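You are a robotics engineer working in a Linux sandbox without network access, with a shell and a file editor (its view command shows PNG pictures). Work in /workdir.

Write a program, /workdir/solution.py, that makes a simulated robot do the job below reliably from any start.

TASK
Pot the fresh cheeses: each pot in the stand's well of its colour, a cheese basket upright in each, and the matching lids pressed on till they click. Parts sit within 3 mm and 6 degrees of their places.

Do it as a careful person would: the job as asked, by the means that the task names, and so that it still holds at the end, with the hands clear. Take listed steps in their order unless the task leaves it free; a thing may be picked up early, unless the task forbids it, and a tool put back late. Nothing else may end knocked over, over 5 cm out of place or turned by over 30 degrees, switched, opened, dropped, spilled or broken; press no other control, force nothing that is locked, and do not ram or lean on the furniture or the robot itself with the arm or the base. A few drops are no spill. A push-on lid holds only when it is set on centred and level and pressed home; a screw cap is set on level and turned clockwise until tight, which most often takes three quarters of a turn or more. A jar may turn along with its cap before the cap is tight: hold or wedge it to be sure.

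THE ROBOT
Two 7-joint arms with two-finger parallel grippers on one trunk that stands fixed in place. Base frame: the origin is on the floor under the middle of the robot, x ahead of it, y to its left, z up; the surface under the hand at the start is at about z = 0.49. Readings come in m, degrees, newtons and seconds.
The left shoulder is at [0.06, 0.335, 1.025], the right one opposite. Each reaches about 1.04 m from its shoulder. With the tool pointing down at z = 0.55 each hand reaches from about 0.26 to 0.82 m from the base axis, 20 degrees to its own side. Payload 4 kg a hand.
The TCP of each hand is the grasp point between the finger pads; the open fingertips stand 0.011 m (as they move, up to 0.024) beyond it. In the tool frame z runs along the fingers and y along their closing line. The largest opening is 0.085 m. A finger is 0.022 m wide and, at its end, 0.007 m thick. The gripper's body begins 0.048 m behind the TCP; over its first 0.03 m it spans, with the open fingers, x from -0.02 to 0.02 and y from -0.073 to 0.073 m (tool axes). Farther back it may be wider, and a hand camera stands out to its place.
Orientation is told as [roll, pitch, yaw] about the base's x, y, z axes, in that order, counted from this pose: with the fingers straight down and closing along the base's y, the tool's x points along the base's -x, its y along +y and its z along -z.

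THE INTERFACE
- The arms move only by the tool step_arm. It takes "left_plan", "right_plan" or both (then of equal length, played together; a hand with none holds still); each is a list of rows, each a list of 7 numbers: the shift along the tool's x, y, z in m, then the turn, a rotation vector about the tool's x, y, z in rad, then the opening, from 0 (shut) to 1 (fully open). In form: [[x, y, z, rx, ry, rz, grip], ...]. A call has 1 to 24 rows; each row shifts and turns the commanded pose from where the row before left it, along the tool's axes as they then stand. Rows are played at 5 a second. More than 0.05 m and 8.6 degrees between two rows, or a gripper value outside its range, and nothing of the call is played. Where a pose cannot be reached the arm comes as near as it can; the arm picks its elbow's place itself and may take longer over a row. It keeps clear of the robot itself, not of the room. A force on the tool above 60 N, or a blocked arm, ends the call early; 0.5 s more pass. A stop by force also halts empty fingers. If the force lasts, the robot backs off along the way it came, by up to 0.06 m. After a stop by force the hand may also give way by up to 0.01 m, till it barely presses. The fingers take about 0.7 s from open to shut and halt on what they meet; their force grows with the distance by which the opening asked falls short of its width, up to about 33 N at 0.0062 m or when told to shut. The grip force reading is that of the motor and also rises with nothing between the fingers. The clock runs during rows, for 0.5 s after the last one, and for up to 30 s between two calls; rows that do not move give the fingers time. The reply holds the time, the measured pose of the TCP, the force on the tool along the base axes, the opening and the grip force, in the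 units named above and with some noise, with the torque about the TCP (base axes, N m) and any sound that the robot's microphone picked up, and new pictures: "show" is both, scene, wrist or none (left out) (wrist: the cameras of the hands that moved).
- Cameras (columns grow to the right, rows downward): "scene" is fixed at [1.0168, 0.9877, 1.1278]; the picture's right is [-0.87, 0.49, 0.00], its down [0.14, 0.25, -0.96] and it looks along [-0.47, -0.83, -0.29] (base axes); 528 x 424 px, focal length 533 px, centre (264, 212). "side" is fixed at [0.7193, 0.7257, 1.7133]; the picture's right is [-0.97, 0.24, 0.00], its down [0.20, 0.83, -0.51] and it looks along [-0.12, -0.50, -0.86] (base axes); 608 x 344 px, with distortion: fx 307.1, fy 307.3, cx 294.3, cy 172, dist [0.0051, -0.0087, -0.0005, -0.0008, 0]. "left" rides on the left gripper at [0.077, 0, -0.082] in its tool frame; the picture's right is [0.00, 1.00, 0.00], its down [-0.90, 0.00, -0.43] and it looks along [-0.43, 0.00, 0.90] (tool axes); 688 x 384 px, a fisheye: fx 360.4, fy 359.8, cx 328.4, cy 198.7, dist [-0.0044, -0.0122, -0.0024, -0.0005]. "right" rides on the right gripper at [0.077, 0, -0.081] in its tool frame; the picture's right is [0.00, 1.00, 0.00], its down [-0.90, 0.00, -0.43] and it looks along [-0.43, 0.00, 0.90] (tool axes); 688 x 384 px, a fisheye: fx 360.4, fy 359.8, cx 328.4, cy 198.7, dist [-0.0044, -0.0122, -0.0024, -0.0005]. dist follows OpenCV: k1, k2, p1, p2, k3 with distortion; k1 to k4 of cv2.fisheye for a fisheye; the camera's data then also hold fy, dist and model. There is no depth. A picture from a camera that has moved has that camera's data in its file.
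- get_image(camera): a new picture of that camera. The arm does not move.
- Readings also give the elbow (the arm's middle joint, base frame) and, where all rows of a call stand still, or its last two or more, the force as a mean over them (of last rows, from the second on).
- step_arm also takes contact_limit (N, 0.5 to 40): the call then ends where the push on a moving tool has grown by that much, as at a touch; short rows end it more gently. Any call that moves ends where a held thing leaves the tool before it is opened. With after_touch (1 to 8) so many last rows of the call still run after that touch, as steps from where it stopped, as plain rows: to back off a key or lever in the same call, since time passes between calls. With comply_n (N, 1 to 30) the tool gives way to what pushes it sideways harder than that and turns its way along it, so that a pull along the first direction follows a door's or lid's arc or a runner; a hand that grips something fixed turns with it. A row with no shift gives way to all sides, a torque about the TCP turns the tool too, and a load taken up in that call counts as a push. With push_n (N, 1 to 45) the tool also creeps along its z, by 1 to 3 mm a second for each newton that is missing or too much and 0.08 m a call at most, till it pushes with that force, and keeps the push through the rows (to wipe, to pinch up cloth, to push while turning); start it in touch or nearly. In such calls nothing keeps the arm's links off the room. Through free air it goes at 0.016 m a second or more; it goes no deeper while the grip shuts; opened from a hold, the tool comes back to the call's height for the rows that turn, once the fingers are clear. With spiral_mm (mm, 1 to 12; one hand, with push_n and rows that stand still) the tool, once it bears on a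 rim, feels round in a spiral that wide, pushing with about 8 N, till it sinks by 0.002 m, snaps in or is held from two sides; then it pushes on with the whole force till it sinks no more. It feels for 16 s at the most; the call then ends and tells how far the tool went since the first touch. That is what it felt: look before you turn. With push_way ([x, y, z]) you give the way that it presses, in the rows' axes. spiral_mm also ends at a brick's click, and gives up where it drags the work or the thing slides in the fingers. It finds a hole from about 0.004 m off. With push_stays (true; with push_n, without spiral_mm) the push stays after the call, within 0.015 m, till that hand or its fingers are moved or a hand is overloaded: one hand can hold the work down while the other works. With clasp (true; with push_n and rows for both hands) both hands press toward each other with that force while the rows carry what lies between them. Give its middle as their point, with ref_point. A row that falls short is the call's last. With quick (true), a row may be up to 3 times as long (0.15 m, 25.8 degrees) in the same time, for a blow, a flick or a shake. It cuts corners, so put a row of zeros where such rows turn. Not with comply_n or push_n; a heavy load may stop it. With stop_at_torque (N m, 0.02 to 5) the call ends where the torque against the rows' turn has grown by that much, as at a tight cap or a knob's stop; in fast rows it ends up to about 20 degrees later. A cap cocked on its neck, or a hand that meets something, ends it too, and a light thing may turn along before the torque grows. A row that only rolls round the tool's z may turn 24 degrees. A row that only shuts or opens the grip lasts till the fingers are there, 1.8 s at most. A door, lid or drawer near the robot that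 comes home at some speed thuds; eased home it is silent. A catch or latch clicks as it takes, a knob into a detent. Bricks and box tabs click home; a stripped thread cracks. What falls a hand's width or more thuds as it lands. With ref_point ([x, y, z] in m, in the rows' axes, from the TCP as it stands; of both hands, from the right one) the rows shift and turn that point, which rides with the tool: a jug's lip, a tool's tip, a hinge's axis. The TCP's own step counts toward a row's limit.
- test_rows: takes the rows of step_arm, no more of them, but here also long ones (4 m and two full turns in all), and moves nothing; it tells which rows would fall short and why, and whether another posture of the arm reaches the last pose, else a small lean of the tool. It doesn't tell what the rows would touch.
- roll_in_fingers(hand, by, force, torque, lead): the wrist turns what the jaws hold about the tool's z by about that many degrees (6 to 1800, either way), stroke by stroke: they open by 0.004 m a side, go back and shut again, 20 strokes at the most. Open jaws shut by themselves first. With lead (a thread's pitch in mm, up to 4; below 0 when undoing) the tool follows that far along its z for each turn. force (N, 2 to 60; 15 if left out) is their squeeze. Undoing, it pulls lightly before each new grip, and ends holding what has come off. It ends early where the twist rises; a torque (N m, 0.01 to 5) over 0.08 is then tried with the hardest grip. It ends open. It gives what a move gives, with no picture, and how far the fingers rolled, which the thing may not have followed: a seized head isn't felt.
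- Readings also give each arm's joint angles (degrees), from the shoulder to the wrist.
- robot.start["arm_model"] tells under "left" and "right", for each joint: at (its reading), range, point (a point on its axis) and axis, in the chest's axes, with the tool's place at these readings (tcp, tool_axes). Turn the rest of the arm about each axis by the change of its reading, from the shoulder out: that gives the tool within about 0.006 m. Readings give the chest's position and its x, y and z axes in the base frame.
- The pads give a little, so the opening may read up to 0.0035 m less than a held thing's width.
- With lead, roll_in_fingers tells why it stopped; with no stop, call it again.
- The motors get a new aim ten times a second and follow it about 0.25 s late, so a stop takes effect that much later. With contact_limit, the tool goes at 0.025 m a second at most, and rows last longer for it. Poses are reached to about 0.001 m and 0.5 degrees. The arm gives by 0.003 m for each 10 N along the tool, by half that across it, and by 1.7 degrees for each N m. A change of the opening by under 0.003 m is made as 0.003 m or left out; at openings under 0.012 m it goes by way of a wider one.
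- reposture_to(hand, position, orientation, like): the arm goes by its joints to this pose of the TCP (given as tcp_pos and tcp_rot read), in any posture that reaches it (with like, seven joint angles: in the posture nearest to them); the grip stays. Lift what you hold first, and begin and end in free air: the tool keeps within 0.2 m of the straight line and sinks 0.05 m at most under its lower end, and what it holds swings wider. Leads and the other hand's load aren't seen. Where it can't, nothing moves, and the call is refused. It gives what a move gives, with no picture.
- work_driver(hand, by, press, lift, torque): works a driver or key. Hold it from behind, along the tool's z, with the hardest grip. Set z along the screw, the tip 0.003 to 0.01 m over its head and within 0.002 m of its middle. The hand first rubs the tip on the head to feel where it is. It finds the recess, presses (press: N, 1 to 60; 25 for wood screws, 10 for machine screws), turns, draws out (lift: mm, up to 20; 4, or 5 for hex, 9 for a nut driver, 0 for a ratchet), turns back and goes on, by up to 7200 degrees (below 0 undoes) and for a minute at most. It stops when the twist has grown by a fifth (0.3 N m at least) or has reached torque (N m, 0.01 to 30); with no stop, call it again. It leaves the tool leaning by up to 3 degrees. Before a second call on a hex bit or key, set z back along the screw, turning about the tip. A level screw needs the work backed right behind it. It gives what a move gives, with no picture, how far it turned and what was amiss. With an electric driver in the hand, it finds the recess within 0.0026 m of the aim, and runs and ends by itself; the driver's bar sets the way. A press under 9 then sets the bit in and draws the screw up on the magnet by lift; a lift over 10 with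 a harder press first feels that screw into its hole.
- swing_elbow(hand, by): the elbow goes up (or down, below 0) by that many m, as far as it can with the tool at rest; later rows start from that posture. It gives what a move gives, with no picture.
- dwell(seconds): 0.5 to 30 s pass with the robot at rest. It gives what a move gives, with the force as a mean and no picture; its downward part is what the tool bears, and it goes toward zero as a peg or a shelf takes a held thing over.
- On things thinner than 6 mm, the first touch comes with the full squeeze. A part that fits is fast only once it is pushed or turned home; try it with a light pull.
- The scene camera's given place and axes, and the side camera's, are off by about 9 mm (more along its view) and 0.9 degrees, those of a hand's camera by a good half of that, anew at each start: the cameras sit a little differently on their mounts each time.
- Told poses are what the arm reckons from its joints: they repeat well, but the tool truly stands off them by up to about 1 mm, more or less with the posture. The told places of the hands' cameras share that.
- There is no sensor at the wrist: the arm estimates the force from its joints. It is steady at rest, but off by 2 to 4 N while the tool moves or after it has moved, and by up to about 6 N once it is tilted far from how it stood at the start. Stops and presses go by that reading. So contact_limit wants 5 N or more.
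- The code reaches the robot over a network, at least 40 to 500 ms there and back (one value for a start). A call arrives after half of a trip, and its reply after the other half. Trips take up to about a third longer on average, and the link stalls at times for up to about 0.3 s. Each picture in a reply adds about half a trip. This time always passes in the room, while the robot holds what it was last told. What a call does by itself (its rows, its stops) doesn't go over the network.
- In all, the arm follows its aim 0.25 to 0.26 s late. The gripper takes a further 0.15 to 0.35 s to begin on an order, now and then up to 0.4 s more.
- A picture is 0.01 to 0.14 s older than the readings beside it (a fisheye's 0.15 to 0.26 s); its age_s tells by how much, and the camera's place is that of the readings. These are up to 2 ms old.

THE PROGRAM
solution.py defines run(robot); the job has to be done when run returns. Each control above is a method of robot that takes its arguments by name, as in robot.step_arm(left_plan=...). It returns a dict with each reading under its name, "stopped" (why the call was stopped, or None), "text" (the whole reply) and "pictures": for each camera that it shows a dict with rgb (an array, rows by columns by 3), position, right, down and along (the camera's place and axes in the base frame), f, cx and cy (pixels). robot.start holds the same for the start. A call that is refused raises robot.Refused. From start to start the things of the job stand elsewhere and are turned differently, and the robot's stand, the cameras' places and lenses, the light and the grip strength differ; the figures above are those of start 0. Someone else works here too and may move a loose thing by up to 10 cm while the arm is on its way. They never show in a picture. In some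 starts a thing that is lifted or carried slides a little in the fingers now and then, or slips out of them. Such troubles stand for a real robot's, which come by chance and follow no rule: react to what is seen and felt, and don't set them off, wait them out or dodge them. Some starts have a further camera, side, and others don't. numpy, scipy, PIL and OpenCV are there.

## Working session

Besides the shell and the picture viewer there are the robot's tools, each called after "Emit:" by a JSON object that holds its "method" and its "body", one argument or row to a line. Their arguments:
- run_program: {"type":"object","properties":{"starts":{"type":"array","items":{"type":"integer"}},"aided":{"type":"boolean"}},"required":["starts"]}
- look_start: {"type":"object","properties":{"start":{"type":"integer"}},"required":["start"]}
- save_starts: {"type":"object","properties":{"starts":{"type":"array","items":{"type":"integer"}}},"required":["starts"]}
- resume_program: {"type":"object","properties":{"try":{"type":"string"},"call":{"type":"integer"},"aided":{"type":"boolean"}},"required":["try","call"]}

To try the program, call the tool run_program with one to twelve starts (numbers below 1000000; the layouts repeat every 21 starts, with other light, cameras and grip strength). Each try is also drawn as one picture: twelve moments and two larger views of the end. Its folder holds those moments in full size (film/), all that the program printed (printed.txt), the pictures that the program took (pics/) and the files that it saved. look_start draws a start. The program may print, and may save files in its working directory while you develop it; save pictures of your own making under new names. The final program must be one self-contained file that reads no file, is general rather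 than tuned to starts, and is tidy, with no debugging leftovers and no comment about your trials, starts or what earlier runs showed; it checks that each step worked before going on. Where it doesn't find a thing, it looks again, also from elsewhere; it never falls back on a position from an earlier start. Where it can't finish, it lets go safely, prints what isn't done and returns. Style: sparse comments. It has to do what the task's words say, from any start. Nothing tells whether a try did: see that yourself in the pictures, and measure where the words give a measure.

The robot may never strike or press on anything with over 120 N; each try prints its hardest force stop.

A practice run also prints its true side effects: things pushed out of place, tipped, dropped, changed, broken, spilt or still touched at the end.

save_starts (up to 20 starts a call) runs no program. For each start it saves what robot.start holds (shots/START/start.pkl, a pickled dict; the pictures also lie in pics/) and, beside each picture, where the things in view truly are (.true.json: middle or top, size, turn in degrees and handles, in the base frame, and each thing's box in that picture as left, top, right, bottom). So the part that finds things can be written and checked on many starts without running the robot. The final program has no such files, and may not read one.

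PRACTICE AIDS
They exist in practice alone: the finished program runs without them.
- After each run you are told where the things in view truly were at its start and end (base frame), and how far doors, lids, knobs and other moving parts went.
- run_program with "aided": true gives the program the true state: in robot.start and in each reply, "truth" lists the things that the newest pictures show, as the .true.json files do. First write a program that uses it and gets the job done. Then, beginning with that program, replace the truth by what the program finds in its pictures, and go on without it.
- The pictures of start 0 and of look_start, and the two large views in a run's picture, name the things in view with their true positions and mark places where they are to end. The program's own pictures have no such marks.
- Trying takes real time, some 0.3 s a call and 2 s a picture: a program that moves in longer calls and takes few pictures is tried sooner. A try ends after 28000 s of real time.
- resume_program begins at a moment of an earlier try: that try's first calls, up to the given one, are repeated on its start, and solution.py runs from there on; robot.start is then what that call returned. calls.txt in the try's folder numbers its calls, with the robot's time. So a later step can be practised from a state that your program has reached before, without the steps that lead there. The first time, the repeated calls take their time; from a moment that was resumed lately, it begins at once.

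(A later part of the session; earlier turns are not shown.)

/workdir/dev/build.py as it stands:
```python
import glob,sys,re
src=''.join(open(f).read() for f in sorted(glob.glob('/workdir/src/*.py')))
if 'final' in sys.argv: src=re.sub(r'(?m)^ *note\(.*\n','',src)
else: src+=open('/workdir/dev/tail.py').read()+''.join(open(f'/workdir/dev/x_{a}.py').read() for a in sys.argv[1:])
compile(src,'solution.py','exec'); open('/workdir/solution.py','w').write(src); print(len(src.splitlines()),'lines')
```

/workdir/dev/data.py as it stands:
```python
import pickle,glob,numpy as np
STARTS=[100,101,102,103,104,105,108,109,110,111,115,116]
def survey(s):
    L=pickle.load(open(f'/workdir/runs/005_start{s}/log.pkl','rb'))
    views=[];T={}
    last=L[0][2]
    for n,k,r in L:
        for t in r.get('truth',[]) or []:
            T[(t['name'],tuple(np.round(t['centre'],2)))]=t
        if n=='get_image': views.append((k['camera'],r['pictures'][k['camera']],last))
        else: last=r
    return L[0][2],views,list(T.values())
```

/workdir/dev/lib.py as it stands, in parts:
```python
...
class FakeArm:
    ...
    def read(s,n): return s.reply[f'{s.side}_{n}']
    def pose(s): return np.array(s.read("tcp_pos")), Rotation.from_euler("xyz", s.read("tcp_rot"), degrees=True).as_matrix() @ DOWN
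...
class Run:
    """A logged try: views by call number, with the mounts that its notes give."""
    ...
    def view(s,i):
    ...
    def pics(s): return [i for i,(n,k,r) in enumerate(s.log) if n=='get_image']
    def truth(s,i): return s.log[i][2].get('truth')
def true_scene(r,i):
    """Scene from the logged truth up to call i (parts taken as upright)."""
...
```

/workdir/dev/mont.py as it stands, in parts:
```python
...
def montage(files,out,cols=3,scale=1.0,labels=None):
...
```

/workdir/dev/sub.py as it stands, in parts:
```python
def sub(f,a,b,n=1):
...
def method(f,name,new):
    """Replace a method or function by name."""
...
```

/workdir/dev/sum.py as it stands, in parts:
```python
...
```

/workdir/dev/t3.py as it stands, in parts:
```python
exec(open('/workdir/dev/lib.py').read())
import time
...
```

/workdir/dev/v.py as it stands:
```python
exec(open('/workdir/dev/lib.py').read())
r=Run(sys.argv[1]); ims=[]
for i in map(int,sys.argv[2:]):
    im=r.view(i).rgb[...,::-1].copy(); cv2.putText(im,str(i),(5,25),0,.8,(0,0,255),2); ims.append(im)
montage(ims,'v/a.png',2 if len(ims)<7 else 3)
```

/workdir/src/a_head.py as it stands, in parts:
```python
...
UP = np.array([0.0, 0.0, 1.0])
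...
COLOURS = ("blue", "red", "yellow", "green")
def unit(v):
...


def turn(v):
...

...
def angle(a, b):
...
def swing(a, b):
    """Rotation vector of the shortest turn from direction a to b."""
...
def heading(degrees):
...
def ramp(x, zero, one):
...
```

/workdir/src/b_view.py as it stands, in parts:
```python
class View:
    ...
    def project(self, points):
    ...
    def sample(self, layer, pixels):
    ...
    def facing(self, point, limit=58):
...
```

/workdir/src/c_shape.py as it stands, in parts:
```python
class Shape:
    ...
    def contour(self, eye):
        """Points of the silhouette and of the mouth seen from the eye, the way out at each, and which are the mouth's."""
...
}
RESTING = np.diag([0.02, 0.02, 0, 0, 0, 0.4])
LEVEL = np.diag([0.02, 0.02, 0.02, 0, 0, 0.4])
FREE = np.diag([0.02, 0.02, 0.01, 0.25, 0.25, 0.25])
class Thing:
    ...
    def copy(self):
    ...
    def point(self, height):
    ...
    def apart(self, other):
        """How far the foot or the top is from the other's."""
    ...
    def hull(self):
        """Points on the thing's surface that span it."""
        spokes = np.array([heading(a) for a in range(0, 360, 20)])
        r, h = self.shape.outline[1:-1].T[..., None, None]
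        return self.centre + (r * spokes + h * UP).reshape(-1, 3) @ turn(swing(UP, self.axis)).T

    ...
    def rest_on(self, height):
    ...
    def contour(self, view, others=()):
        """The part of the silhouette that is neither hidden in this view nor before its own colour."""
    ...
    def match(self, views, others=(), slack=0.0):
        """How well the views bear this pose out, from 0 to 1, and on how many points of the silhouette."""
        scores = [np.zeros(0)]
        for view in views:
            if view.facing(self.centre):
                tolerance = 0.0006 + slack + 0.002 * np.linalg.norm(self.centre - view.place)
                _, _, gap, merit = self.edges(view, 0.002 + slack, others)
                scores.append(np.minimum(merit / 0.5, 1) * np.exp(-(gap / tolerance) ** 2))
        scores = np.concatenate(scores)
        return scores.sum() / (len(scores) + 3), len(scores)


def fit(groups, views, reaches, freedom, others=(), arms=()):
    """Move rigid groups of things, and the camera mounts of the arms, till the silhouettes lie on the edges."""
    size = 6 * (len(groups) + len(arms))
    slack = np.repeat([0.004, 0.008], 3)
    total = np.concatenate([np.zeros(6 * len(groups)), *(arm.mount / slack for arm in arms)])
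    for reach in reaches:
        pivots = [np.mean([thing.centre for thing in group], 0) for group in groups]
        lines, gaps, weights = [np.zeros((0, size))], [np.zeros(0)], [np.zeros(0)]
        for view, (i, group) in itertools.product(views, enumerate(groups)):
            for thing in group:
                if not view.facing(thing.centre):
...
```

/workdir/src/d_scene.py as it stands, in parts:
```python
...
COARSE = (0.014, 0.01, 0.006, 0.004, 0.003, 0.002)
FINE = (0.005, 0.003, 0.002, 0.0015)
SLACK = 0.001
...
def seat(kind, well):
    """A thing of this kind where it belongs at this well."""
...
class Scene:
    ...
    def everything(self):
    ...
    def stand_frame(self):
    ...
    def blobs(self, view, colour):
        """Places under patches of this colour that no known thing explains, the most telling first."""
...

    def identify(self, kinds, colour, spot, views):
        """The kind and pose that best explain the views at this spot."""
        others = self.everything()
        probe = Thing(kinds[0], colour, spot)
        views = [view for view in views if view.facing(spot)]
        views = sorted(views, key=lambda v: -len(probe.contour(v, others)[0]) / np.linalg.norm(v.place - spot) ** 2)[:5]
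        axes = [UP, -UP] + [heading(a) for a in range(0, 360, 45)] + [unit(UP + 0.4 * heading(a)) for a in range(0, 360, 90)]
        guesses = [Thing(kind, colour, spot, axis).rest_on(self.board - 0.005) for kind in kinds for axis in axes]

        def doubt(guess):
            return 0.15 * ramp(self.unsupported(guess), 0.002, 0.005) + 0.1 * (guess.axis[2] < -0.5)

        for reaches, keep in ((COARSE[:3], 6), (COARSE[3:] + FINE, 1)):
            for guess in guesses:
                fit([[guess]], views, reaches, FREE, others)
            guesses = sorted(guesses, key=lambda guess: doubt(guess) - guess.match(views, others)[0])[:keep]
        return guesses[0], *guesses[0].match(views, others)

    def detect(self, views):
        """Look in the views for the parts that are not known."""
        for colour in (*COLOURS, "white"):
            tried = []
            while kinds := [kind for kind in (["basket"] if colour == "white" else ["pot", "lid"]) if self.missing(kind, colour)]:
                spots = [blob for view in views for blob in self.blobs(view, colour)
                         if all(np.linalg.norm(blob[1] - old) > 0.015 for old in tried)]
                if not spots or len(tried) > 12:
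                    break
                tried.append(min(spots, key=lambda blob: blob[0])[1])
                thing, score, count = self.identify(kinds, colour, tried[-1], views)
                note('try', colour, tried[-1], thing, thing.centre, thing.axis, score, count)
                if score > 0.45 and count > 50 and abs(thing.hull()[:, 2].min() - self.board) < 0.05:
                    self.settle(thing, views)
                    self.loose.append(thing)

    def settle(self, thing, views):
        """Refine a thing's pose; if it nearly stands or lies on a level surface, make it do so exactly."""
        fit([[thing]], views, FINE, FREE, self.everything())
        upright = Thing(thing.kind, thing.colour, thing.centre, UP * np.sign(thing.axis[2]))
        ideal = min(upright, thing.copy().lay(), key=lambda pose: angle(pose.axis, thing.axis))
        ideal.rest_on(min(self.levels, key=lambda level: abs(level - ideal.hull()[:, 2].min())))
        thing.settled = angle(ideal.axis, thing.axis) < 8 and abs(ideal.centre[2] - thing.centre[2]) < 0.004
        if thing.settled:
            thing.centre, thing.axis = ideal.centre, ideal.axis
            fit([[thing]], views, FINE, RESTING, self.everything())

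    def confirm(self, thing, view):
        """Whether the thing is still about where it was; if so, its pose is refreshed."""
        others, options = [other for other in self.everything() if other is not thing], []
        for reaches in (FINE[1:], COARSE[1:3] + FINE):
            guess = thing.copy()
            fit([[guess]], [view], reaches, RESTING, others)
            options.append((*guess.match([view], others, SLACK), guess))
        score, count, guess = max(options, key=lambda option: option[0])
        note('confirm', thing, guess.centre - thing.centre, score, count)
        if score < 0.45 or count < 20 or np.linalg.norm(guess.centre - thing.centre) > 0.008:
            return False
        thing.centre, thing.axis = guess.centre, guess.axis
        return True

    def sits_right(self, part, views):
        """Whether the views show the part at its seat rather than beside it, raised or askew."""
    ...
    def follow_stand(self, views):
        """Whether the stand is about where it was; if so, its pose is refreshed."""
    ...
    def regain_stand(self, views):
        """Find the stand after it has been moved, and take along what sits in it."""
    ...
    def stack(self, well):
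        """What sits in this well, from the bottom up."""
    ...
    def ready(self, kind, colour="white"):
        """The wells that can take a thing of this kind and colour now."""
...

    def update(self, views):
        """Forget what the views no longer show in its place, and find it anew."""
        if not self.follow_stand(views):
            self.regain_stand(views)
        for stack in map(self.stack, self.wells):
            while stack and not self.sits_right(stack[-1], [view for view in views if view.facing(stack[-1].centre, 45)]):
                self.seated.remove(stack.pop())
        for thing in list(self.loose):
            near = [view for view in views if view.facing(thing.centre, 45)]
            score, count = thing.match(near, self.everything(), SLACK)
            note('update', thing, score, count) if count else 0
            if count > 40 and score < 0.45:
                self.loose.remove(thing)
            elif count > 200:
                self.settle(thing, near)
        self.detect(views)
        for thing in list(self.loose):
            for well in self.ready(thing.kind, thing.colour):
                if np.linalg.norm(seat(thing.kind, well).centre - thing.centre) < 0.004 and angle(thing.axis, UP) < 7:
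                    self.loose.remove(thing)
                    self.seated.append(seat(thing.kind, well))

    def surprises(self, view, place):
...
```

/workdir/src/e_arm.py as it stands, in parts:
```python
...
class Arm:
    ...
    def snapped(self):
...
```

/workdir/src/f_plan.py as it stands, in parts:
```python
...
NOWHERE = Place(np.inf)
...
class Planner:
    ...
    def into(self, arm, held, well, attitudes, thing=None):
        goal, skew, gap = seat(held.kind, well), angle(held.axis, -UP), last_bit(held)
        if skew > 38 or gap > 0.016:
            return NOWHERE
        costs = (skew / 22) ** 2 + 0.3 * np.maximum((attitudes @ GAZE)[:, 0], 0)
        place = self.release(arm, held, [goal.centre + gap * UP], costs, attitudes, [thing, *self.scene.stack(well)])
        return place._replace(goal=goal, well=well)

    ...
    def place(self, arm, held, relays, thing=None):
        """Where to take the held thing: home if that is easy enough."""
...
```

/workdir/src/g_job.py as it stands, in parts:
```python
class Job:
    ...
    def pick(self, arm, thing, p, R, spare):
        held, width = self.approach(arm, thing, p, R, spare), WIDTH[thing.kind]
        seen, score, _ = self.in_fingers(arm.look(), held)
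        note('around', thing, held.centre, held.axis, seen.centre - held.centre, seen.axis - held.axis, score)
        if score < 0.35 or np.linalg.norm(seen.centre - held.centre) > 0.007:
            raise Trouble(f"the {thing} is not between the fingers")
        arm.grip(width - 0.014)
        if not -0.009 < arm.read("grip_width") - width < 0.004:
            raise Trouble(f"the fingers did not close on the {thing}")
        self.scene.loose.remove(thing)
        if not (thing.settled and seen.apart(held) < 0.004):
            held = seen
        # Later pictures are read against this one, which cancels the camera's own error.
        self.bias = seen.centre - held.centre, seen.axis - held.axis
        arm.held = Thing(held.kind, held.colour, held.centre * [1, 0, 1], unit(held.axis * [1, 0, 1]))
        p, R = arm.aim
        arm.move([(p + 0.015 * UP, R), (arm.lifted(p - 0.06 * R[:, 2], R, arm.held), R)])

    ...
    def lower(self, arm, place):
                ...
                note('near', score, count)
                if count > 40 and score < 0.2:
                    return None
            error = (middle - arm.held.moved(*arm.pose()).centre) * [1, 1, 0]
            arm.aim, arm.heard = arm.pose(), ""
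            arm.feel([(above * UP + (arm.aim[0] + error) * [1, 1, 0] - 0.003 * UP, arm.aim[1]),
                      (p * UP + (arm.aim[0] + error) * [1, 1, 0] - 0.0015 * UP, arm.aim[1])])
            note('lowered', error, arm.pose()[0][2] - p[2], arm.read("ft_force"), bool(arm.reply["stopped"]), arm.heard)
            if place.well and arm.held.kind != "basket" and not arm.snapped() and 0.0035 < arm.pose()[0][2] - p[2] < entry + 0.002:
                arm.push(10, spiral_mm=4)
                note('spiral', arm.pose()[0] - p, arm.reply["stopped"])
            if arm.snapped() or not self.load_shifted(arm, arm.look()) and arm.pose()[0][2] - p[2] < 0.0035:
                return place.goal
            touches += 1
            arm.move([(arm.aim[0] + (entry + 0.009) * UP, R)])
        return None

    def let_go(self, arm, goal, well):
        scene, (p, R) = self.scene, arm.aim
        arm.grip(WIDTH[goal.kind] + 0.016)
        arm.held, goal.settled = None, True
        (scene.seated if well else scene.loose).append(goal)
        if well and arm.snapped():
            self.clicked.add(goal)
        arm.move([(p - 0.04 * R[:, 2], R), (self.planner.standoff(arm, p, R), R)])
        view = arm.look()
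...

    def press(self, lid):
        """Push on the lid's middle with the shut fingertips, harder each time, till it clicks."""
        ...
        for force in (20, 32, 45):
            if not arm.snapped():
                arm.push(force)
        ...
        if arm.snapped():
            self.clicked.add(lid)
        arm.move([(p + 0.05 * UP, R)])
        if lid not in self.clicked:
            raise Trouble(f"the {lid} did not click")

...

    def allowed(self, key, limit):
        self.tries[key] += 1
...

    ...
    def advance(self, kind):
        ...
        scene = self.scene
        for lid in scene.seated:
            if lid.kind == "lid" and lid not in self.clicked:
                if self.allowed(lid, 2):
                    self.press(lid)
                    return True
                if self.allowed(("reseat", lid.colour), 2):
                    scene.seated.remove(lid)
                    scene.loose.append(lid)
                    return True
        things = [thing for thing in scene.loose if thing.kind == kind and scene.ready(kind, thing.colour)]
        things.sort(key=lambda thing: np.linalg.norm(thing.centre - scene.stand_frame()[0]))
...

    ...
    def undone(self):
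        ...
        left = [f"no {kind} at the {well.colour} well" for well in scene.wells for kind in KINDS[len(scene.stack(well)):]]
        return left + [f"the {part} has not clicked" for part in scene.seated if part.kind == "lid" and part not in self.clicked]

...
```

Emit:
{"method": "run_program", "body": {
  "starts": [260,264,272],
  "aided": true
}}

```text
start 260: the program ran to its end; ended at 1051 s after 495 calls; force stops 0; side effects: lid red is still touched; picture: runs/010_start260/film.png
truly, at the start (base frame, m): pot stand middle [0.66, 0.13, 0.798], turned -90.0 degrees; red cheese pot middle [0.566, 0.283, 0.809], turned -45.0 degrees; cheese basket middle [0.515, 0.44, 0.813], turned -142.0 degrees; blue cheese pot middle [0.595, -0.025, 0.809], turned -90.0 degrees; cheese basket middle [0.613, -0.106, 0.813], turned 73.0 degrees; green cheese pot middle [0.754, -0.028, 0.809], turned -40.0 degrees; cheese basket middle [0.731, -0.114, 0.813], turned -24.0 degrees; yellow cheese pot middle [0.774, 0.281, 0.809], turned 16.0 degrees; cheese basket middle [0.756, 0.357, 0.813], turned -87.0 degrees; red pot lid middle [0.739, -0.214, 0.795], turned -71.0 degrees; blue pot lid middle [0.773, 0.522, 0.791], turned -149.0 degrees; green pot lid middle [0.683, 0.517, 0.793], turned -176.0 degrees; yellow pot lid middle [0.564, -0.277, 0.789], turned -20.0 degrees; black work board middle [0.65, 0.13, 0.777], turned -90.0 degrees
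truly, at the end (base frame, m): pot stand middle [0.657, 0.131, 0.798], turned -88.0 degrees; red cheese pot middle [0.611, 0.177, 0.823], turned -141.0 degrees; cheese basket middle [0.702, 0.18, 0.831], turned 155.0 degrees; blue cheese pot middle [0.614, 0.081, 0.823], turned -89.0 degrees; cheese basket middle [0.614, 0.081, 0.831], turned 80.0 degrees; green cheese pot middle [0.702, 0.181, 0.823], turned -98.0 degrees; cheese basket middle [0.704, 0.085, 0.831], turned 29.0 degrees; yellow cheese pot middle [0.704, 0.084, 0.823], turned -23.0 degrees; cheese basket middle [0.612, 0.176, 0.831], turned -135.0 degrees; red pot lid middle [0.612, 0.176, 0.881], turned -50.0 degrees; blue pot lid middle [0.774, 0.523, 0.791], turned -148.0 degrees; green pot lid middle [0.683, 0.519, 0.792], turned -176.0 degrees; yellow pot lid middle [0.564, -0.278, 0.789], turned -20.0 degrees; black work board middle [0.65, 0.13, 0.777], turned -90.0 degrees
CRASH TypeError: unsupported operand type(s) for +: 'NoneType' and 'float'

start 264: the program ran to its end; ended at 2068 s after 987 calls; force stops 0; side effects: none; picture: runs/010_start264/film.png
truly, at the start (base frame, m): pot stand middle [0.61, 0.23, 0.798], turned -90.0 degrees; red cheese pot middle [0.452, 0.382, 0.809], turned -138.0 degrees; cheese basket middle [0.504, 0.559, 0.813], turned 86.0 degrees; blue cheese pot middle [0.545, 0.075, 0.809], turned -90.0 degrees; cheese basket middle [0.484, -0.107, 0.813], turned 25.0 degrees; green cheese pot middle [0.793, 0.17, 0.797], turned -70.0 degrees; cheese basket middle [0.734, -0.082, 0.813], turned -147.0 degrees; yellow cheese pot middle [0.612, 0.385, 0.809], turned 54.0 degrees; cheese basket middle [0.747, 0.401, 0.813], turned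 -88.0 degrees; red pot lid middle [0.612, -0.067, 0.795], turned -179.0 degrees; blue pot lid middle [0.671, 0.608, 0.795], turned 124.0 degrees; green pot lid middle [0.462, 0.481, 0.795], turned -64.0 degrees; yellow pot lid middle [0.597, -0.17, 0.79], turned 56.0 degrees; black work board middle [0.6, 0.23, 0.777], turned -90.0 degrees
truly, at the end (base frame, m): pot stand middle [0.609, 0.23, 0.798], turned -89.0 degrees; red cheese pot middle [0.563, 0.277, 0.823], turned 10.0 degrees; cheese basket middle [0.563, 0.276, 0.831], turned 21.0 degrees; blue cheese pot middle [0.564, 0.182, 0.823], turned -178.0 degrees; cheese basket middle [0.653, 0.277, 0.831], turned 40.0 degrees; green cheese pot middle [0.654, 0.278, 0.823], turned -11.0 degrees; cheese basket middle [0.657, 0.183, 0.831], turned -151.0 degrees; yellow cheese pot middle [0.656, 0.183, 0.823], turned -36.0 degrees; cheese basket middle [0.564, 0.181, 0.831], turned -139.0 degrees; red pot lid middle [0.563, 0.277, 0.853], turned -180.0 degrees; blue pot lid middle [0.564, 0.182, 0.853], turned -26.0 degrees; green pot lid middle [0.518, 0.016, 0.795], turned -74.0 degrees; yellow pot lid middle [0.656, 0.183, 0.853], turned 3.0 degrees; black work board middle [0.6, 0.23, 0.777], turned -90.0 degrees
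Not done: no lid at the green well

start 272: the program ran to its end; ended at 907 s after 508 calls; force stops 0; side effects: none; picture: runs/010_start272/film.png
truly, at the start (base frame, m): pot stand middle [0.61, 0.28, 0.798], turned -90.0 degrees; red cheese pot middle [0.473, 0.331, 0.809], turned 173.0 degrees; cheese basket middle [0.511, 0.531, 0.813], turned 107.0 degrees; blue cheese pot middle [0.545, 0.125, 0.809], turned -90.0 degrees; cheese basket middle [0.569, 0.035, 0.813], turned 20.0 degrees; green cheese pot middle [0.69, 0.134, 0.809], turned -99.0 degrees; cheese basket middle [0.725, 0.045, 0.813], turned 19.0 degrees; yellow cheese pot middle [0.796, 0.232, 0.797], turned 72.0 degrees; cheese basket middle [0.7, 0.53, 0.813], turned -55.0 degrees; red pot lid middle [0.744, -0.092, 0.791], turned -137.0 degrees; blue pot lid middle [0.643, 0.638, 0.795], turned 15.0 degrees; green pot lid middle [0.54, 0.608, 0.795], turned 180.0 degrees; yellow pot lid middle [0.552, -0.122, 0.789], turned 141.0 degrees; black work board middle [0.6, 0.28, 0.777], turned -90.0 degrees
truly, at the end (base frame, m): pot stand middle [0.608, 0.28, 0.798], turned -90.0 degrees; red cheese pot middle [0.563, 0.327, 0.823], turned -59.0 degrees; cheese basket middle [0.655, 0.233, 0.831], turned 45.0 degrees; blue cheese pot middle [0.563, 0.231, 0.823], turned 180.0 degrees; cheese basket middle [0.655, 0.327, 0.831], turned -56.0 degrees; green cheese pot middle [0.654, 0.328, 0.823], turned -82.0 degrees; cheese basket middle [0.563, 0.231, 0.831], turned -17.0 degrees; yellow cheese pot middle [0.655, 0.232, 0.823], turned -110.0 degrees; cheese basket middle [0.563, 0.326, 0.831], turned -69.0 degrees; red pot lid middle [0.563, 0.327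, 0.853], turned -126.0 degrees; blue pot lid middle [0.563, 0.231, 0.853], turned -45.0 degrees; green pot lid middle [0.377, -0.004, 0.781], turned 170.0 degrees; yellow pot lid middle [0.655, 0.232, 0.853], turned -160.0 degrees; black work board middle [0.6, 0.28, 0.777], turned -90.0 degrees
Not done: no pot at the green well; no basket at the green well; no lid at the green well
```

```bash
cd /workdir; sed -i 's/\[:600\]/[:1100]/' dev/sum.py; python3 dev/sum.py 010 | sed 's/was stopped: stopped in//g'; grep -A12 Traceback runs/010_start260/notes.txt | tail -8 | cut -c1-160
```

```text
start260 [495 1051] real 2841 cpu 66 | 34:FLIP red lid 44:slid-l 61:slid-l 74:FLIP done yellow lid [-0.0147 -0.2 74:FLIP basket 84:slid-b 91:basket did not stay where it was put 129:NUDGE red pot 130:short10 131:spiral [-0.0066 -0.0004 -0.0007] N 148:NUDGE green pot 271:NUDGE red lid 272:short20 273:spiral [-0.0033 -0.0015  0.0192] N 278:NUDGE red lid 279:short19 280:spiral [-0.0008 -0.005   0.0191] N 288:short19 289:spiral [-0.0005 -0.001   0.0186] N 294:NUDGE red lid 295:short19 296:spiral [ 0.0013 -0.0032  0.0184] N 303:NUDGE red lid 304:short19 305:spiral [-0.0033  0.0003  0.0183] N 310:NUDGE red lid 311:short19 312:spiral [-0.0026  0.0015  0.0184] N 320:NUDGE red lid 321:short19 322:spiral [0.0001 0.0022 0.0184] None 328:short19 329:spiral [-0.0006 -0.0008  0.0184] N 336:NUDGE red lid 354:short20 355:spiral [-0.0003  0.0001  0.0195] N 361:short19 362:spiral [-0.0006 -0.0003  0.019 ] N 371:short20 372:spiral [-0.0007 -0.0003  0.0191] N 378:short19 379:spiral [-0.0007 -0.0009  0.0191] N 385:slid-l 387:NUDGE red lid 388:short16 389:spiral [0.0015 0.0013 0.0163] None 395:short16 396:spiral [-0.0011 -0.0005  0.0164] N 405
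start264 [987 2068] real 4456 cpu 134 | 34:FLIP green lid 47:slid-l 50:short4 72:slid-l 85:FLIP done green lid [0. 0. 1.] 85:FLIP basket 87:unw 118:slid-b 131:FLIP done basket [ 0.  0. -1.] 160:NUDGE blue pot 161:short12 162:spiral [ 0.0012 -0.0009  0.0003] s 178:slid-p 197:NUDGE red pot 199:slid-p 203:short4 204:spiral [-0.0002  0.0007  0.002 ] N 223:slid-p 225:NUDGE green pot 232:unw 244:NUDGE green pot 260:slid-b 263:short5 264:slid-b 268:short4 275:short4 280:short4 285:slid-b 288:short4 289:slid-b 293:short4 301:short4 306:short4 311:slid-b 318:basket did not stay where it was put 320:reach 322:unw 338:slid-b 411:slid-b 457:NUDGE green lid 458:short19 459:spiral [ 0.0005 -0.0038  0.019 ] N 464:NUDGE green lid 465:short19 466:spiral [-0.0031  0.0008  0.0191] N 473:NUDGE green lid 474:short19 475:spiral [-0.0025  0.0011  0.0191] N 480:NUDGE green lid 481:short19 482:spiral [-0.0003  0.0027  0.019 ] N 490:short19 491:spiral [-0.0001 -0.0008  0.0191] N 496:NUDGE green lid 497:short19 498:spiral [-0.0028  0.0003  0.0192] N 506:short19 507:spiral [-0.0018 -0.0012  0.019 ] N 513:short19 514:spiral [-0.0013 -0.0001  0.0187] N
start272 [508 906] real 1497 cpu 77 | 34:FLIP green lid 36:unw 46:slid-l 63:slid-l 76:FLIP done green lid [0. 0. 1.] 76:FLIP basket 88:slid-b 90:slid-b 110:slid-b 117:basket did not stay where it was put 154:NUDGE green pot 155:short10 156:spiral [-0.0042  0.0003 -0.0012] N 173:NUDGE blue pot 206:slid-p 210:slid-p 213:NUDGE yellow pot 221:unw 233:NUDGE yellow pot 299:slid-b 306:basket does not sit right 370:slid-l 372:NUDGE red lid 390:NUDGE red lid 391:short7 392:spiral [ 0.0016 -0.0008  0.001 ] N 419:NUDGE yellow lid 495:unw
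    undone = job.work()
  File "solution.py", line 1288, in work
    self.stage(kind)
    ~~~~~~~~~~^^^^^^
  File "solution.py", line 1273, in stage
    if not self.advance(kind):
           ~~~~~~~~~~~~^^^^^^
  File "solution.py", line 1255, in advance
```

```bash
cd /workdir; grep -A30 Traceback runs/010_start260/notes.txt | tail -12 | cut -c1-150; cat > /tmp/t.py <<'EOF'
exec(open('/workdir/dev/lib.py').read())
ims=[]
def add(n,i,box=None):
    r=Run(n); i=min(j for j in r.pics() if j>=i); im=r.view(i).rgb[...,::-1].copy(); im=cv2.resize(im[64:,140:540],None,fx=1.2,fy=1.2); cv2.putText(im,f'{n[-3:]}:{i}',(5,25),0,.8,(0,0,255),2); ims.append(im)
for n,i in [('010_start264',77),('010_start264',83),('010_start264',446),('010_start264',450),('010_start264',125),('010_start264',129),('010_start264',254),('010_start264',257)]: add(n,i)
montage(ims,'v/a.png',4)
EOF
python3 /tmp/t.py; awk -F'[[ ]' '($2>=75 && $2<=85) || ($2>=120 && $2<=131) || ($2>=444 && $2<=456)' runs/010_start264/notes.txt | grep -v "update\|stand\|seated" | cut -c1-170
```

```text
  File "solution.py", line 1238, in carry
    self.put(arm)
    ~~~~~~~~^^^^^
  File "solution.py", line 1112, in put
    elif goal := self.lower(arm, place):
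                 ~~~~~~~~~~^^^^^^^^^^^^
  File "solution.py", line 1125, in lower
    above, middle = p + (entry + 0.009) * UP, p + R @ arm.held.centre
                    ~~^~~~~~~~~~~~~~~~~~~~~~
TypeError: unsupported operand type(s) for +: 'NoneType' and 'float'

[495 1051] real 2841 cpu 66
[75 160] lowered [ 0.0006 -0.0006 -0.    ] 0.0001 [-0.5, -0.4, 3.4] False 
[76 160] load green lid [-0.0009 -0.0001  0.0016] [ 0.0047  0.0039 -0.0043] 0.5484 0.0583 [-0.0002  0.      0.0188] [-0.6769  0.0017 -0.7361]
[79 164] confirm green lid [-0.0017  0.0014  0.    ] 0.8133 64
[85 177] try green [0.3777 0.0026 0.8007] green lid [0.3776 0.003  0.7815] [0.0033 0.0043 1.    ] 0.7625 172
[85 177] FLIP done green lid [0. 0. 1.]
[85 177] FLIP basket
[85 177] pick basket 10.1409
[120 243] load basket [0.0001 0.0002 0.0005] [ 0.0013 -0.      0.002 ] 0.6356 0.0432 [-0.0164  0.0003  0.0218] [ 0.8541 -0.0002 -0.5201]
[121 245] lowered [ 0.0001 -0.0006 -0.    ] -0.0010 [-0.7, 0.1, 0.7] False 
[122 245] load basket [0.0003 0.0002 0.0002] [ 0.0003 -0.0002  0.0005] 0.5805 0.0432 [-0.0164  0.0003  0.0218] [ 0.8541 -0.0002 -0.5201]
[125 249] confirm basket [0.0003 0.001  0.    ] 0.8190 82
[131 260] try white [0.6439 0.0243 0.8007] basket [0.6405 0.0193 0.8111] [-0.0039  0.0035 -1.    ] 0.9590 212
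[131 260] FLIP done basket [ 0.  0. -1.]
[131 260] pick yellow pot 0.2403
[445 796] pick green lid 0.0000
[447 800] confirm green lid [-0.0001  0.0004  0.    ] 0.7771 62
[449 802] confirm green lid [-0.0009 -0.0001  0.    ] 0.7785 62
[451 806] around green lid [-0.      0.0005  0.0126] [ 0.0017  0.0035 -1.    ] [ 0.0022  0.     -0.002 ] [-0.0121  0.0005  0.0001] 0.5208
[453 809] put green lid [0.6532 0.2805 0.8512] [0. 0. 1.] 0.0000 green well
[455 813] load green lid [-0.0001  0.0003  0.0002] [ 0.     -0.0009 -0.    ] 0.5146 0.0588 [-0.      0.      0.0126] [ 0.0017  0.     -1.    ]
```

View /workdir/v/a.png

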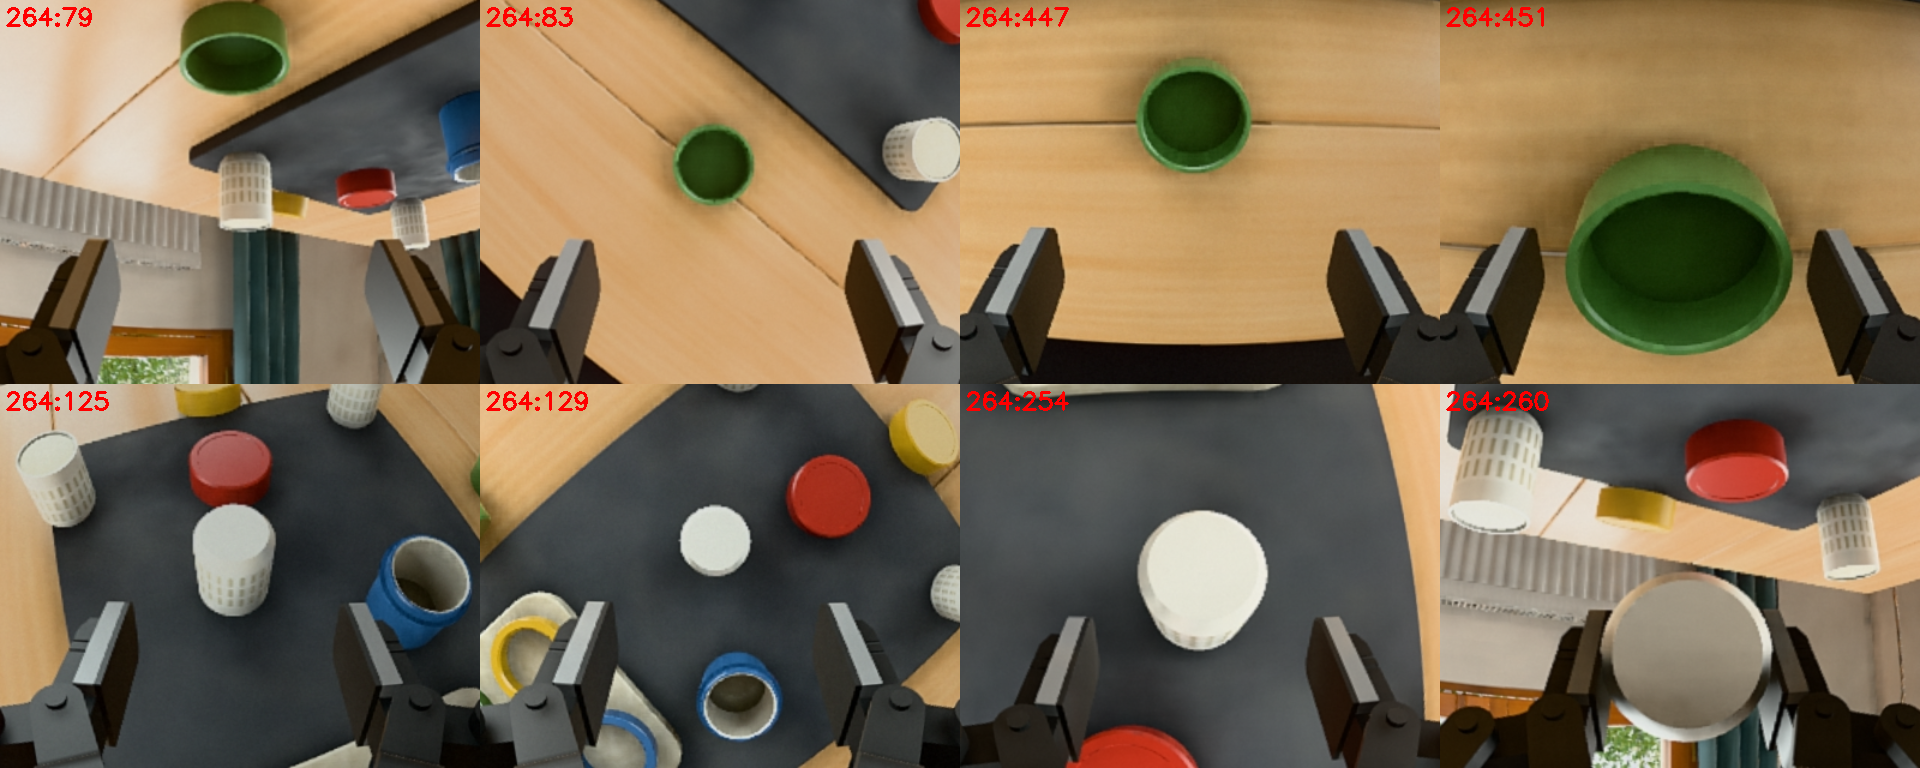

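```bash
cd /workdir; awk -F'[[ ]' '($2>=296 && $2<=316)' runs/010_start272/notes.txt | grep -v "update" | cut -c1-175 | head -40; python3 dev/v.py 010_start272 299 306 310 312 314 2>&1 | tail -1; python3 - <<'EOF'
exec(open('/workdir/dev/lib.py').read())
r=Run('010_start272'); print([i for i in r.pics() if 295<i<318])
for i in (297,302,304,306,314): print(i,[(t['name'][:6],t['centre'],t['tilt']) for t in r.truth(i) if abs(t['centre'][0]-.655)<.02 and abs(t['centre'][1]-.328)<.03])
EOF
```

```text
[297 512] put basket [0.653  0.3268 0.8306] [0. 0. 1.] 0.0079 green well
[299 516] load basket [-0.0008  0.0005  0.0017] [-0.0746 -0.0028  0.0054] 0.5942 0.0435 [-0.0003 -0.      0.0301] [-0.0342  0.     -0.9994]
[299 516] SLID basket
[299 516] stand [-0.0001 -0.0001  0.    ] 0.8120 261.0000
[301 518] load basket [-0.0001 -0.0002 -0.0002] [-0.0008  0.0005  0.0001] 0.5242 0.0435 [-0.0011  0.0005  0.0318] [-0.1088 -0.0028 -0.9941]
[301 518] near 0.7176 268.0000
[302 521] lowered [ 0.0009  0.0006 -0.    ] -0.0005 [-1.6, -0.4, 2.7] False 
[303 521] load basket [-0.0051  0.      0.0038] [ 0.0347  0.0005 -0.0032] 0.4510 0.0435 [-0.0011  0.0005  0.0318] [-0.1088 -0.0028 -0.9941]
[306 524] stand [0.0004 0.0005 0.    ] 0.7455 272.0000
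[306 524] seated basket [ 0.002  -0.0032  0.    ] 0.6633 44 free [ 0.0002 -0.0006 -0.0046] 0.8442 0.8409
[306 524] TROUBLE the basket does not sit right
[314 537] stand [-0.0003 -0.0001  0.    ] 0.8175 883.0000
[314 537] seated basket [-0.0004 -0.0008  0.    ] 0.9283 89 free [-0.     -0.0008  0.0002] 0.8577 0.9290
[314 537] seated basket [0.0009 0.0004 0.    ] 0.9385 85 free [ 0.0011  0.0007 -0.0004] 1.3000 0.9358
[314 537] seated basket [0.0004 0.002  0.    ] 0.9027 107 free [ 0.0008  0.0019 -0.0002] 0.8332 0.9065
[314 537] seated basket [0.     0.0001 0.    ] 0.6266 114 free [ 0.0004  0.0007 -0.006 ] 0.6480 0.9314
[314 537] seated green pot [ 0.0016 -0.0008  0.    ] 0.3146 163 free [ 0.0019  0.0007 -0.0004] 4.8545 0.4312
[299, 301, 303, 306, 310, 312, 314, 316]
297 [('green ', [0.652, 0.328, 0.823], 0)]
302 [('cheese', [0.655, 0.326, 0.847], 174), ('green ', [0.654, 0.328, 0.824], 2)]
304 [('cheese', [0.653, 0.328, 0.831], 180), ('green ', [0.653, 0.327, 0.823], 0)]
306 [('cheese', [0.653, 0.328, 0.831], 180), ('green ', [0.653, 0.327, 0.823], 0)]
314 [('cheese', [0.653, 0.328, 0.831], 180), ('green ', [0.653, 0.327, 0.823], 0)]
```

```bash
cd /workdir; cat > /tmp/t.py <<'EOF'
exec(open('/workdir/dev/lib.py').read())
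S=collections.defaultdict(list)
for n in ['010_start260','010_start264','010_start272','009_start252','009_start257','009_start263','009_start266','009_start269','009_start270']:
    r=Run(n); P=r.pics()
    for i in P[:70] + P[70::6]:
        v=None
        for t in r.truth(i) or []:
            if not t['name'].endswith('lid') or t['tilt'] not in (0,180) or t['centre'][2]>0.8: continue
            v=v or r.view(i); th=Thing('lid',t['name'].split()[0],t['centre']); d=np.linalg.norm(v.place-th.centre); sl=unit(v.place-th.centre)[2]
            if not v.facing(th.centre) or sl<0.3 or d>0.45: continue
            fit([[th]],[v],FINE,RESTING)
            if th.match([v])[0]<0.4: continue
            ring=np.array([heading(a) for a in range(0,360,15)]); px=v.project(th.point(0.023)+np.array([0.014,0.02,0.028])[:,None,None]*ring)
            if (v.sample(v.free,px)==255).all():
                g=np.median(v.sample(v.rgb,px).sum(2),axis=1); S[t['tilt'],th.colour,'steep' if sl>0.7 else 'slant'].append(g[:2]/g[2])
for k,a in sorted(S.items()): a=np.array(a); print(k,len(a),np.round(np.percentile(a[:,0],[0,5,50,95,100]),2),np.round(np.percentile(a[:,1],[0,5,50,95,100]),2))
EOF
python3 /tmp/t.py
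```

```text
(0, 'blue', 'slant') 8 [0.87 0.87 0.92 1.05 1.07] [0.86 0.87 0.91 1.04 1.06]
(0, 'blue', 'steep') 29 [0.86 0.89 1.02 1.09 1.11] [0.86 0.88 1.01 1.09 1.11]
(0, 'green', 'slant') 9 [0.75 0.76 0.91 0.99 1.  ] [0.73 0.75 0.91 0.98 0.98]
(0, 'green', 'steep') 13 [0.83 0.83 1.02 1.13 1.2 ] [0.82 0.83 1.01 1.1  1.13]
(0, 'red', 'slant') 12 [0.75 0.76 1.09 1.44 1.56] [0.75 0.76 1.08 1.43 1.55]
(0, 'red', 'steep') 50 [0.88 0.95 1.05 1.4  1.42] [0.88 0.94 1.04 1.39 1.41]
(0, 'yellow', 'slant') 26 [0.93 0.97 1.05 1.15 1.18] [0.93 0.95 1.05 1.13 1.18]
(0, 'yellow', 'steep') 40 [0.97 0.98 1.02 1.12 1.21] [0.96 0.96 1.02 1.11 1.15]
(180, 'green', 'slant') 22 [0.18 0.2  0.37 0.44 0.46] [0.22 0.24 0.39 0.49 0.5 ]
(180, 'green', 'steep') 20 [0.27 0.29 0.33 0.37 0.43] [0.27 0.29 0.33 0.41 0.49]
(180, 'red', 'slant') 7 [0.23 0.24 0.47 0.5  0.51] [0.26 0.27 0.51 0.53 0.53]
(180, 'red', 'steep') 8 [0.29 0.33 0.46 0.51 0.52] [0.31 0.32 0.42 0.51 0.52]
```

```bash
cd /workdir; cat > /tmp/e.py <<'EOF'
import sys; sys.path.insert(0,'/workdir/dev')
from sub import *
c='src/c_shape.py'
sub(c,'''        return scores.sum() / (len(scores) + 3), len(scores)
''','''        return scores.sum() / (len(scores) + 3), len(scores)

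    def wrong_way_up(self, views):
        """Whether a lid shows its dark hollow where its top should be, or the reverse: its silhouette does not tell."""
        rings, votes = np.array([0.016, 0.028])[:, None, None] * SPOKES @ turn(swing(UP, self.axis)).T, 0
        for view in views if self.kind == "lid" else ():
            slant = unit(view.place - self.centre) @ self.axis
            pixels = view.project(self.point(self.shape.height * (slant > 0)) + rings)
            if view.facing(self.centre) and abs(slant) > 0.25 and view.sample(view.free, pixels).mean() > 200:
                middle, rim = np.median(view.sample(view.rgb, pixels).sum(2), axis=1)
                votes += slant * np.clip(0.65 - middle / (rim + 1), -0.2, 0.2) / np.linalg.norm(view.place - self.centre)
        return votes > 0
''')
sub(c,'''        spokes = np.array([heading(a) for a in range(0, 360, 20)])
''','')
sub(c,'r * spokes + h','r * SPOKES + h')
sub(c,'RESTING = ','SPOKES = np.array([heading(a) for a in range(0, 360, 20)])\nRESTING = ')
d='src/d_scene.py'
method(d,'missing','''
    def missing(self, colour):
        """The kinds of part of this colour that are not all accounted for."""
        known = collections.Counter(thing.kind for thing in self.seated + self.loose if thing.colour == colour)
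        return ["basket"] * (known["basket"] < 4) if colour == "white" else [k for k in ("pot", "lid") if not known[k]]
''')
method(d,'identify','''
    def implausible(self, guess):
        """A penalty for a pose in mid-air, and a larger one for a pose deep in the stand or in what it holds."""
        lowest, (middle, _) = guess.hull()[:, 2].min(), self.stand_frame()
        seats = [seat(guess.kind, well).centre - guess.centre for well in self.wells if self.stack(well) or guess.kind == "pot"]
        if not -0.02 < lowest - self.board < 0.09 or any(np.hypot(x, y) < 0.02 and z > 0.004 for x, y, z in seats):
            return 1.0
        if np.linalg.norm((guess.centre - middle)[:2]) < 0.09:
            return 0.1 * (guess.axis[2] < -0.5) + (lowest < self.board + STAND - 0.004)
        return 0.05 * (guess.axis[2] < -0.5) + 0.15 * ramp(np.abs(lowest - self.levels).min(), 0.002, 0.005)

    def identify(self, colour, spots, views, enough):
        """Add the missing part of this colour that stands or lies on one of these spots, if the views bear one out."""
        others, kinds = self.everything(), self.missing(colour)
        probe = Thing(kinds[0], colour, np.mean(spots, 0) + 0.025 * UP)
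        views = [view for view in views if view.facing(probe.centre)]
        best = sorted(views, key=lambda v: -len(probe.contour(v)[0]) / np.linalg.norm(v.place - probe.centre) ** 2)[:5]
        axes = [UP, -UP, *SPOKES[::2], *(unit(UP + 0.4 * heading(a)) for a in range(0, 360, 90))]
        guesses = [Thing(kind, colour, spot, axis).rest_on(spot[2]) for kind in kinds for spot in spots for axis in axes]
        guesses += [seat(kind, well) for kind in kinds for well in self.ready(kind, colour) if len(spots) > 1]

        def merit(guess):
            score, count = guess.match(best, others)
            return score * min(count / 60, 1) - self.implausible(guess)

        for reaches, keep in ((COARSE[:3], 5 + len(spots)), (COARSE[3:] + FINE, 1)):
            for guess in guesses:
                fit([[guess]], best, reaches, FREE, others)
            guesses = sorted(guesses, key=merit, reverse=True)[:keep]
        note('try', colour, len(spots), probe.centre, guesses[0], guesses[0].centre, guesses[0].axis, merit(guesses[0]), guesses[0].match(best, others))
        if merit(guesses[0]) > enough:
            self.settle(guesses[0], views)
            self.admit(guesses[0])

    def admit(self, thing):
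        for well in self.ready(thing.kind, thing.colour):
            if np.linalg.norm(seat(thing.kind, well).centre - thing.centre) < 0.004 and angle(thing.axis, UP) < 7:
                return self.seated.append(seat(thing.kind, well))
        self.loose.append(thing)
''')
method(d,'detect','''
    def detect(self, views):
        """Look in the views for the parts that are not known."""
        for colour in (*COLOURS, "white"):
            tried = []
            while self.missing(colour) and len(tried) < 13:
                spots = [blob for view in views for blob in self.blobs(view, colour)
                         if all(np.linalg.norm(blob[1] - old) > 0.015 for old in tried)]
                if not spots:
                    break
                tried.append(min(spots, key=lambda blob: blob[0])[1])
                self.identify(colour, [tried[-1] - 0.023 * UP], views, 0.35)

    def search_stand(self, views):
        """Look for missing parts in, between and on top of what the stand holds."""
        middle, frame = self.stand_frame()
        views = [view for view in views if view.facing(middle, 40)]
        heights = (STAND + 0.005, 0.055) if self.seated else (STAND + 0.005,)
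        spots = [middle + frame @ spot for spot in itertools.product((-0.047, 0, 0.047), (-0.047, 0, 0.047), heights)]
        for colour in (*COLOURS, "white"):
            if self.missing(colour) and len(views) > 1:
                self.identify(colour, spots, views, 0.5)
''')
method(d,'unsupported','')
sub(d,'''        fit([[thing]], views, FINE, FREE, self.everything())
        upright''','''        if thing.wrong_way_up(views):
            thing.axis = -thing.axis
        fit([[thing]], views, FINE, FREE, self.everything())
        upright''')
sub(d,'''        if score < 0.45 or count < 20 or np.linalg.norm(guess.centre - thing.centre) > 0.008:''','''        if score < 0.45 or count < 20 or guess.apart(thing) > 0.009 or guess.wrong_way_up([view]):''')
method(d,'update','''
    def update(self, views):
        """Forget what the views no longer show in its place, and find it anew."""
        if not self.follow_stand(views):
            self.regain_stand(views)
        for thing in list(self.loose):
            near = [view for view in views if view.facing(thing.centre, 45)]
            score, count = thing.match(near, self.everything(), SLACK)
            note('update', thing, score, count) if count else 0
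            if count > 40 and score < 0.45:
                self.loose.remove(thing)
            elif count > 120:
                self.settle(thing, near)
        self.detect(views)
        self.search_stand(views)
        tops = [stack[-1] for stack in map(self.stack, self.wells) if stack]
        amiss = [top for top in tops if not self.sits_right(top, [view for view in views if view.facing(top.centre, 45)])]
        if amiss:
            self.seated = [part for part in self.seated if part not in amiss]
            self.detect(views)
            self.search_stand(views)
''')
f='src/f_plan.py'
sub(f,'return place._replace(goal=goal, well=well)','return place._replace(goal=goal, well=well) if place.goal else NOWHERE')
g='src/g_job.py'
sub(g,'''            if place.well and arm.held.kind != "basket" and not arm.snapped() and 0.0035 < arm.pose()[0][2] - p[2] < entry + 0.002:
''','''            if not place.well:
                return place.goal
            if arm.held.kind == "lid" and not arm.snapped() and 0.0035 < arm.pose()[0][2] - p[2] < 0.01:
''')
sub(g,'self.clicked.add(goal)','self.clicked.add(goal.colour)')
sub(g,'self.clicked.add(lid)','self.clicked.add(lid.colour)')
sub(g,'if lid not in self.clicked:','if not arm.snapped():')
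sub(g,'lid not in self.clicked:','lid.colour not in self.clicked:')
sub(g,'''        return left + [f"the {part} has not clicked" for part in scene.seated if part.kind == "lid" and part not in self.clicked]''','''        return left + [f"the {lid} has not clicked" for lid in self.unclicked()]''')
sub(g,'''        for lid in scene.seated:
            if lid.kind == "lid" and lid.colour not in self.clicked:
                if self.allowed(lid, 2):
                    self.press(lid)
                    return True
                if self.allowed(("reseat", lid.colour), 2):
                    scene.seated.remove(lid)
                    scene.loose.append(lid)
                    return True
''','''        for lid in self.unclicked():
            if self.allowed(lid, 2):
                self.press(lid)
                return True
            if self.allowed(("reseat", lid.colour), 2):
                scene.seated.remove(lid)
                scene.loose.append(lid)
                return True
''')
sub(g,'''    def allowed(self''','''    def unclicked(self):
        return [part for part in self.scene.seated if part.kind == "lid" and part.colour not in self.clicked]

    def allowed(self''')
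sub(g,'''        self.scene.loose.remove(thing)
''','''        self.scene.loose.remove(thing)
        self.clicked -= {thing.colour} if thing.kind == "lid" else set()
''')
EOF
python3 /tmp/e.py; python3 dev/build.py
cat > dev/t12.py <<'EOF'
"""Offline: stand search on logged inspect views, with a seated part forgotten (should find) or a phantom missing (should not)."""
exec(open('/workdir/dev/lib.py').read())
import time
VERB=True; last=[]
def note(*a):
    if a[0]=='try': last[:]=a
for name in sys.argv[1:]:
    r=Run(name); P=r.pics()
    for i in sorted({int(m) for m in re.findall(r'\[(\d+) \d+\] update',r.notes)}):
        V=[r.view(j) for j in P if i-5<=j<=i]; sc=true_scene(r,i); mid=sc.stand_frame()[0]
        if sum(v.facing(mid,40) for v in V)<2: continue
        sc.follow_stand(V); full=list(sc.seated); tops=[s[-1] for s in map(sc.stack,sc.wells) if s]
        sc.loose=[t for t in sc.loose if np.linalg.norm((t.centre-mid)[:2])<0.0]
        for what in tops[:1]+['white','red']:
            sc.seated=[p for p in full if p is not what]; col=what if isinstance(what,str) else what.colour; sc.loose=[]
            if not sc.missing(col): continue
            real=sc.missing; sc.missing=lambda c:real(c) if c==col else []
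            t0=time.time(); n=len(sc.seated); sc.search_stand(V); del sc.missing
            print(name[-3:],i,len(full),'phantom '+what if isinstance(what,str) else 'forgot '+str(what),'->','SEATED' if len(sc.seated)>n else 'LOOSE' if sc.loose else 'none',last[4],np.round(last[5]-mid,3),'tilt %.0f merit %.2f n %d  %.0fs'%(angle(last[6],UP),last[7],last[8][1],time.time()-t0),flush=True)
EOF
export OMP_NUM_THREADS=1 OPENBLAS_NUM_THREADS=1
(timeout 500 python3 dev/t12.py 009_start270 009_start257 >/tmp/a 2>&1 & timeout 500 python3 dev/t12.py 009_start263 009_start260 009_start265 > /tmp/b 2>&1; wait); cat /tmp/a /tmp/b | cut -c1-130
```

```text
1375 lines
270 82 2 forgot blue pot -> LOOSE blue pot [-0.049 -0.047  0.036] tilt 1 merit 0.72 n 54  6s
270 82 2 phantom white -> none basket [ 0.053 -0.056  0.052] tilt 4 merit 0.35 n 56  3s
270 82 2 phantom red -> LOOSE red lid [-0.022  0.019  0.058] tilt 11 merit 0.82 n 59  6s
270 192 5 forgot basket -> LOOSE basket [-0.046 -0.049  0.046] tilt 1 merit 0.73 n 48  4s
270 192 5 phantom white -> LOOSE basket [-0.045 -0.048  0.047] tilt 2 merit 0.72 n 47  4s
270 192 5 phantom red -> none red lid [-0.018  0.052  0.049] tilt 95 merit 0.18 n 76  4s
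257 132 4 forgot blue pot -> SEATED blue pot [-0.043 -0.046  0.04 ] tilt 1 merit 0.86 n 109  7s
257 132 4 phantom white -> LOOSE basket [-0.041 -0.039  0.044] tilt 14 merit 0.64 n 58  4s
257 132 4 phantom red -> none red lid [-0.022  0.053  0.05 ] tilt 82 merit 0.41 n 52  4s
263 252 8 forgot basket -> LOOSE basket [-0.048  0.044  0.046] tilt 2 merit 0.82 n 93  6s
263 252 8 phantom red -> none red lid [-0.048  0.044  0.067] tilt 25 merit 0.33 n 126  6s
263 258 8 forgot basket -> LOOSE basket [0.043 0.052 0.047] tilt 2 merit 0.90 n 114  7s
263 258 8 phantom red -> none red lid [-0.018  0.046  0.058] tilt 31 merit 0.31 n 123  6s
260 116 4 forgot blue pot -> SEATED blue pot [-0.046 -0.05   0.037] tilt 1 merit 0.91 n 115  7s
260 116 4 phantom white -> none basket [ 0.061 -0.039  0.043] tilt 95 merit 0.47 n 45  4s
260 116 4 phantom red -> none red lid [-0.046 -0.003  0.075] tilt 21 merit 0.33 n 53  3s
265 162 6 forgot basket -> LOOSE basket [ 0.048 -0.041  0.045] tilt 9 merit 0.75 n 63  4s
265 162 6 phantom white -> LOOSE basket [ 0.048 -0.041  0.045] tilt 9 merit 0.75 n 63  5s
265 162 6 phantom red -> none red lid [-0.05   0.045  0.065] tilt 0 merit 0.15 n 46  4s
```

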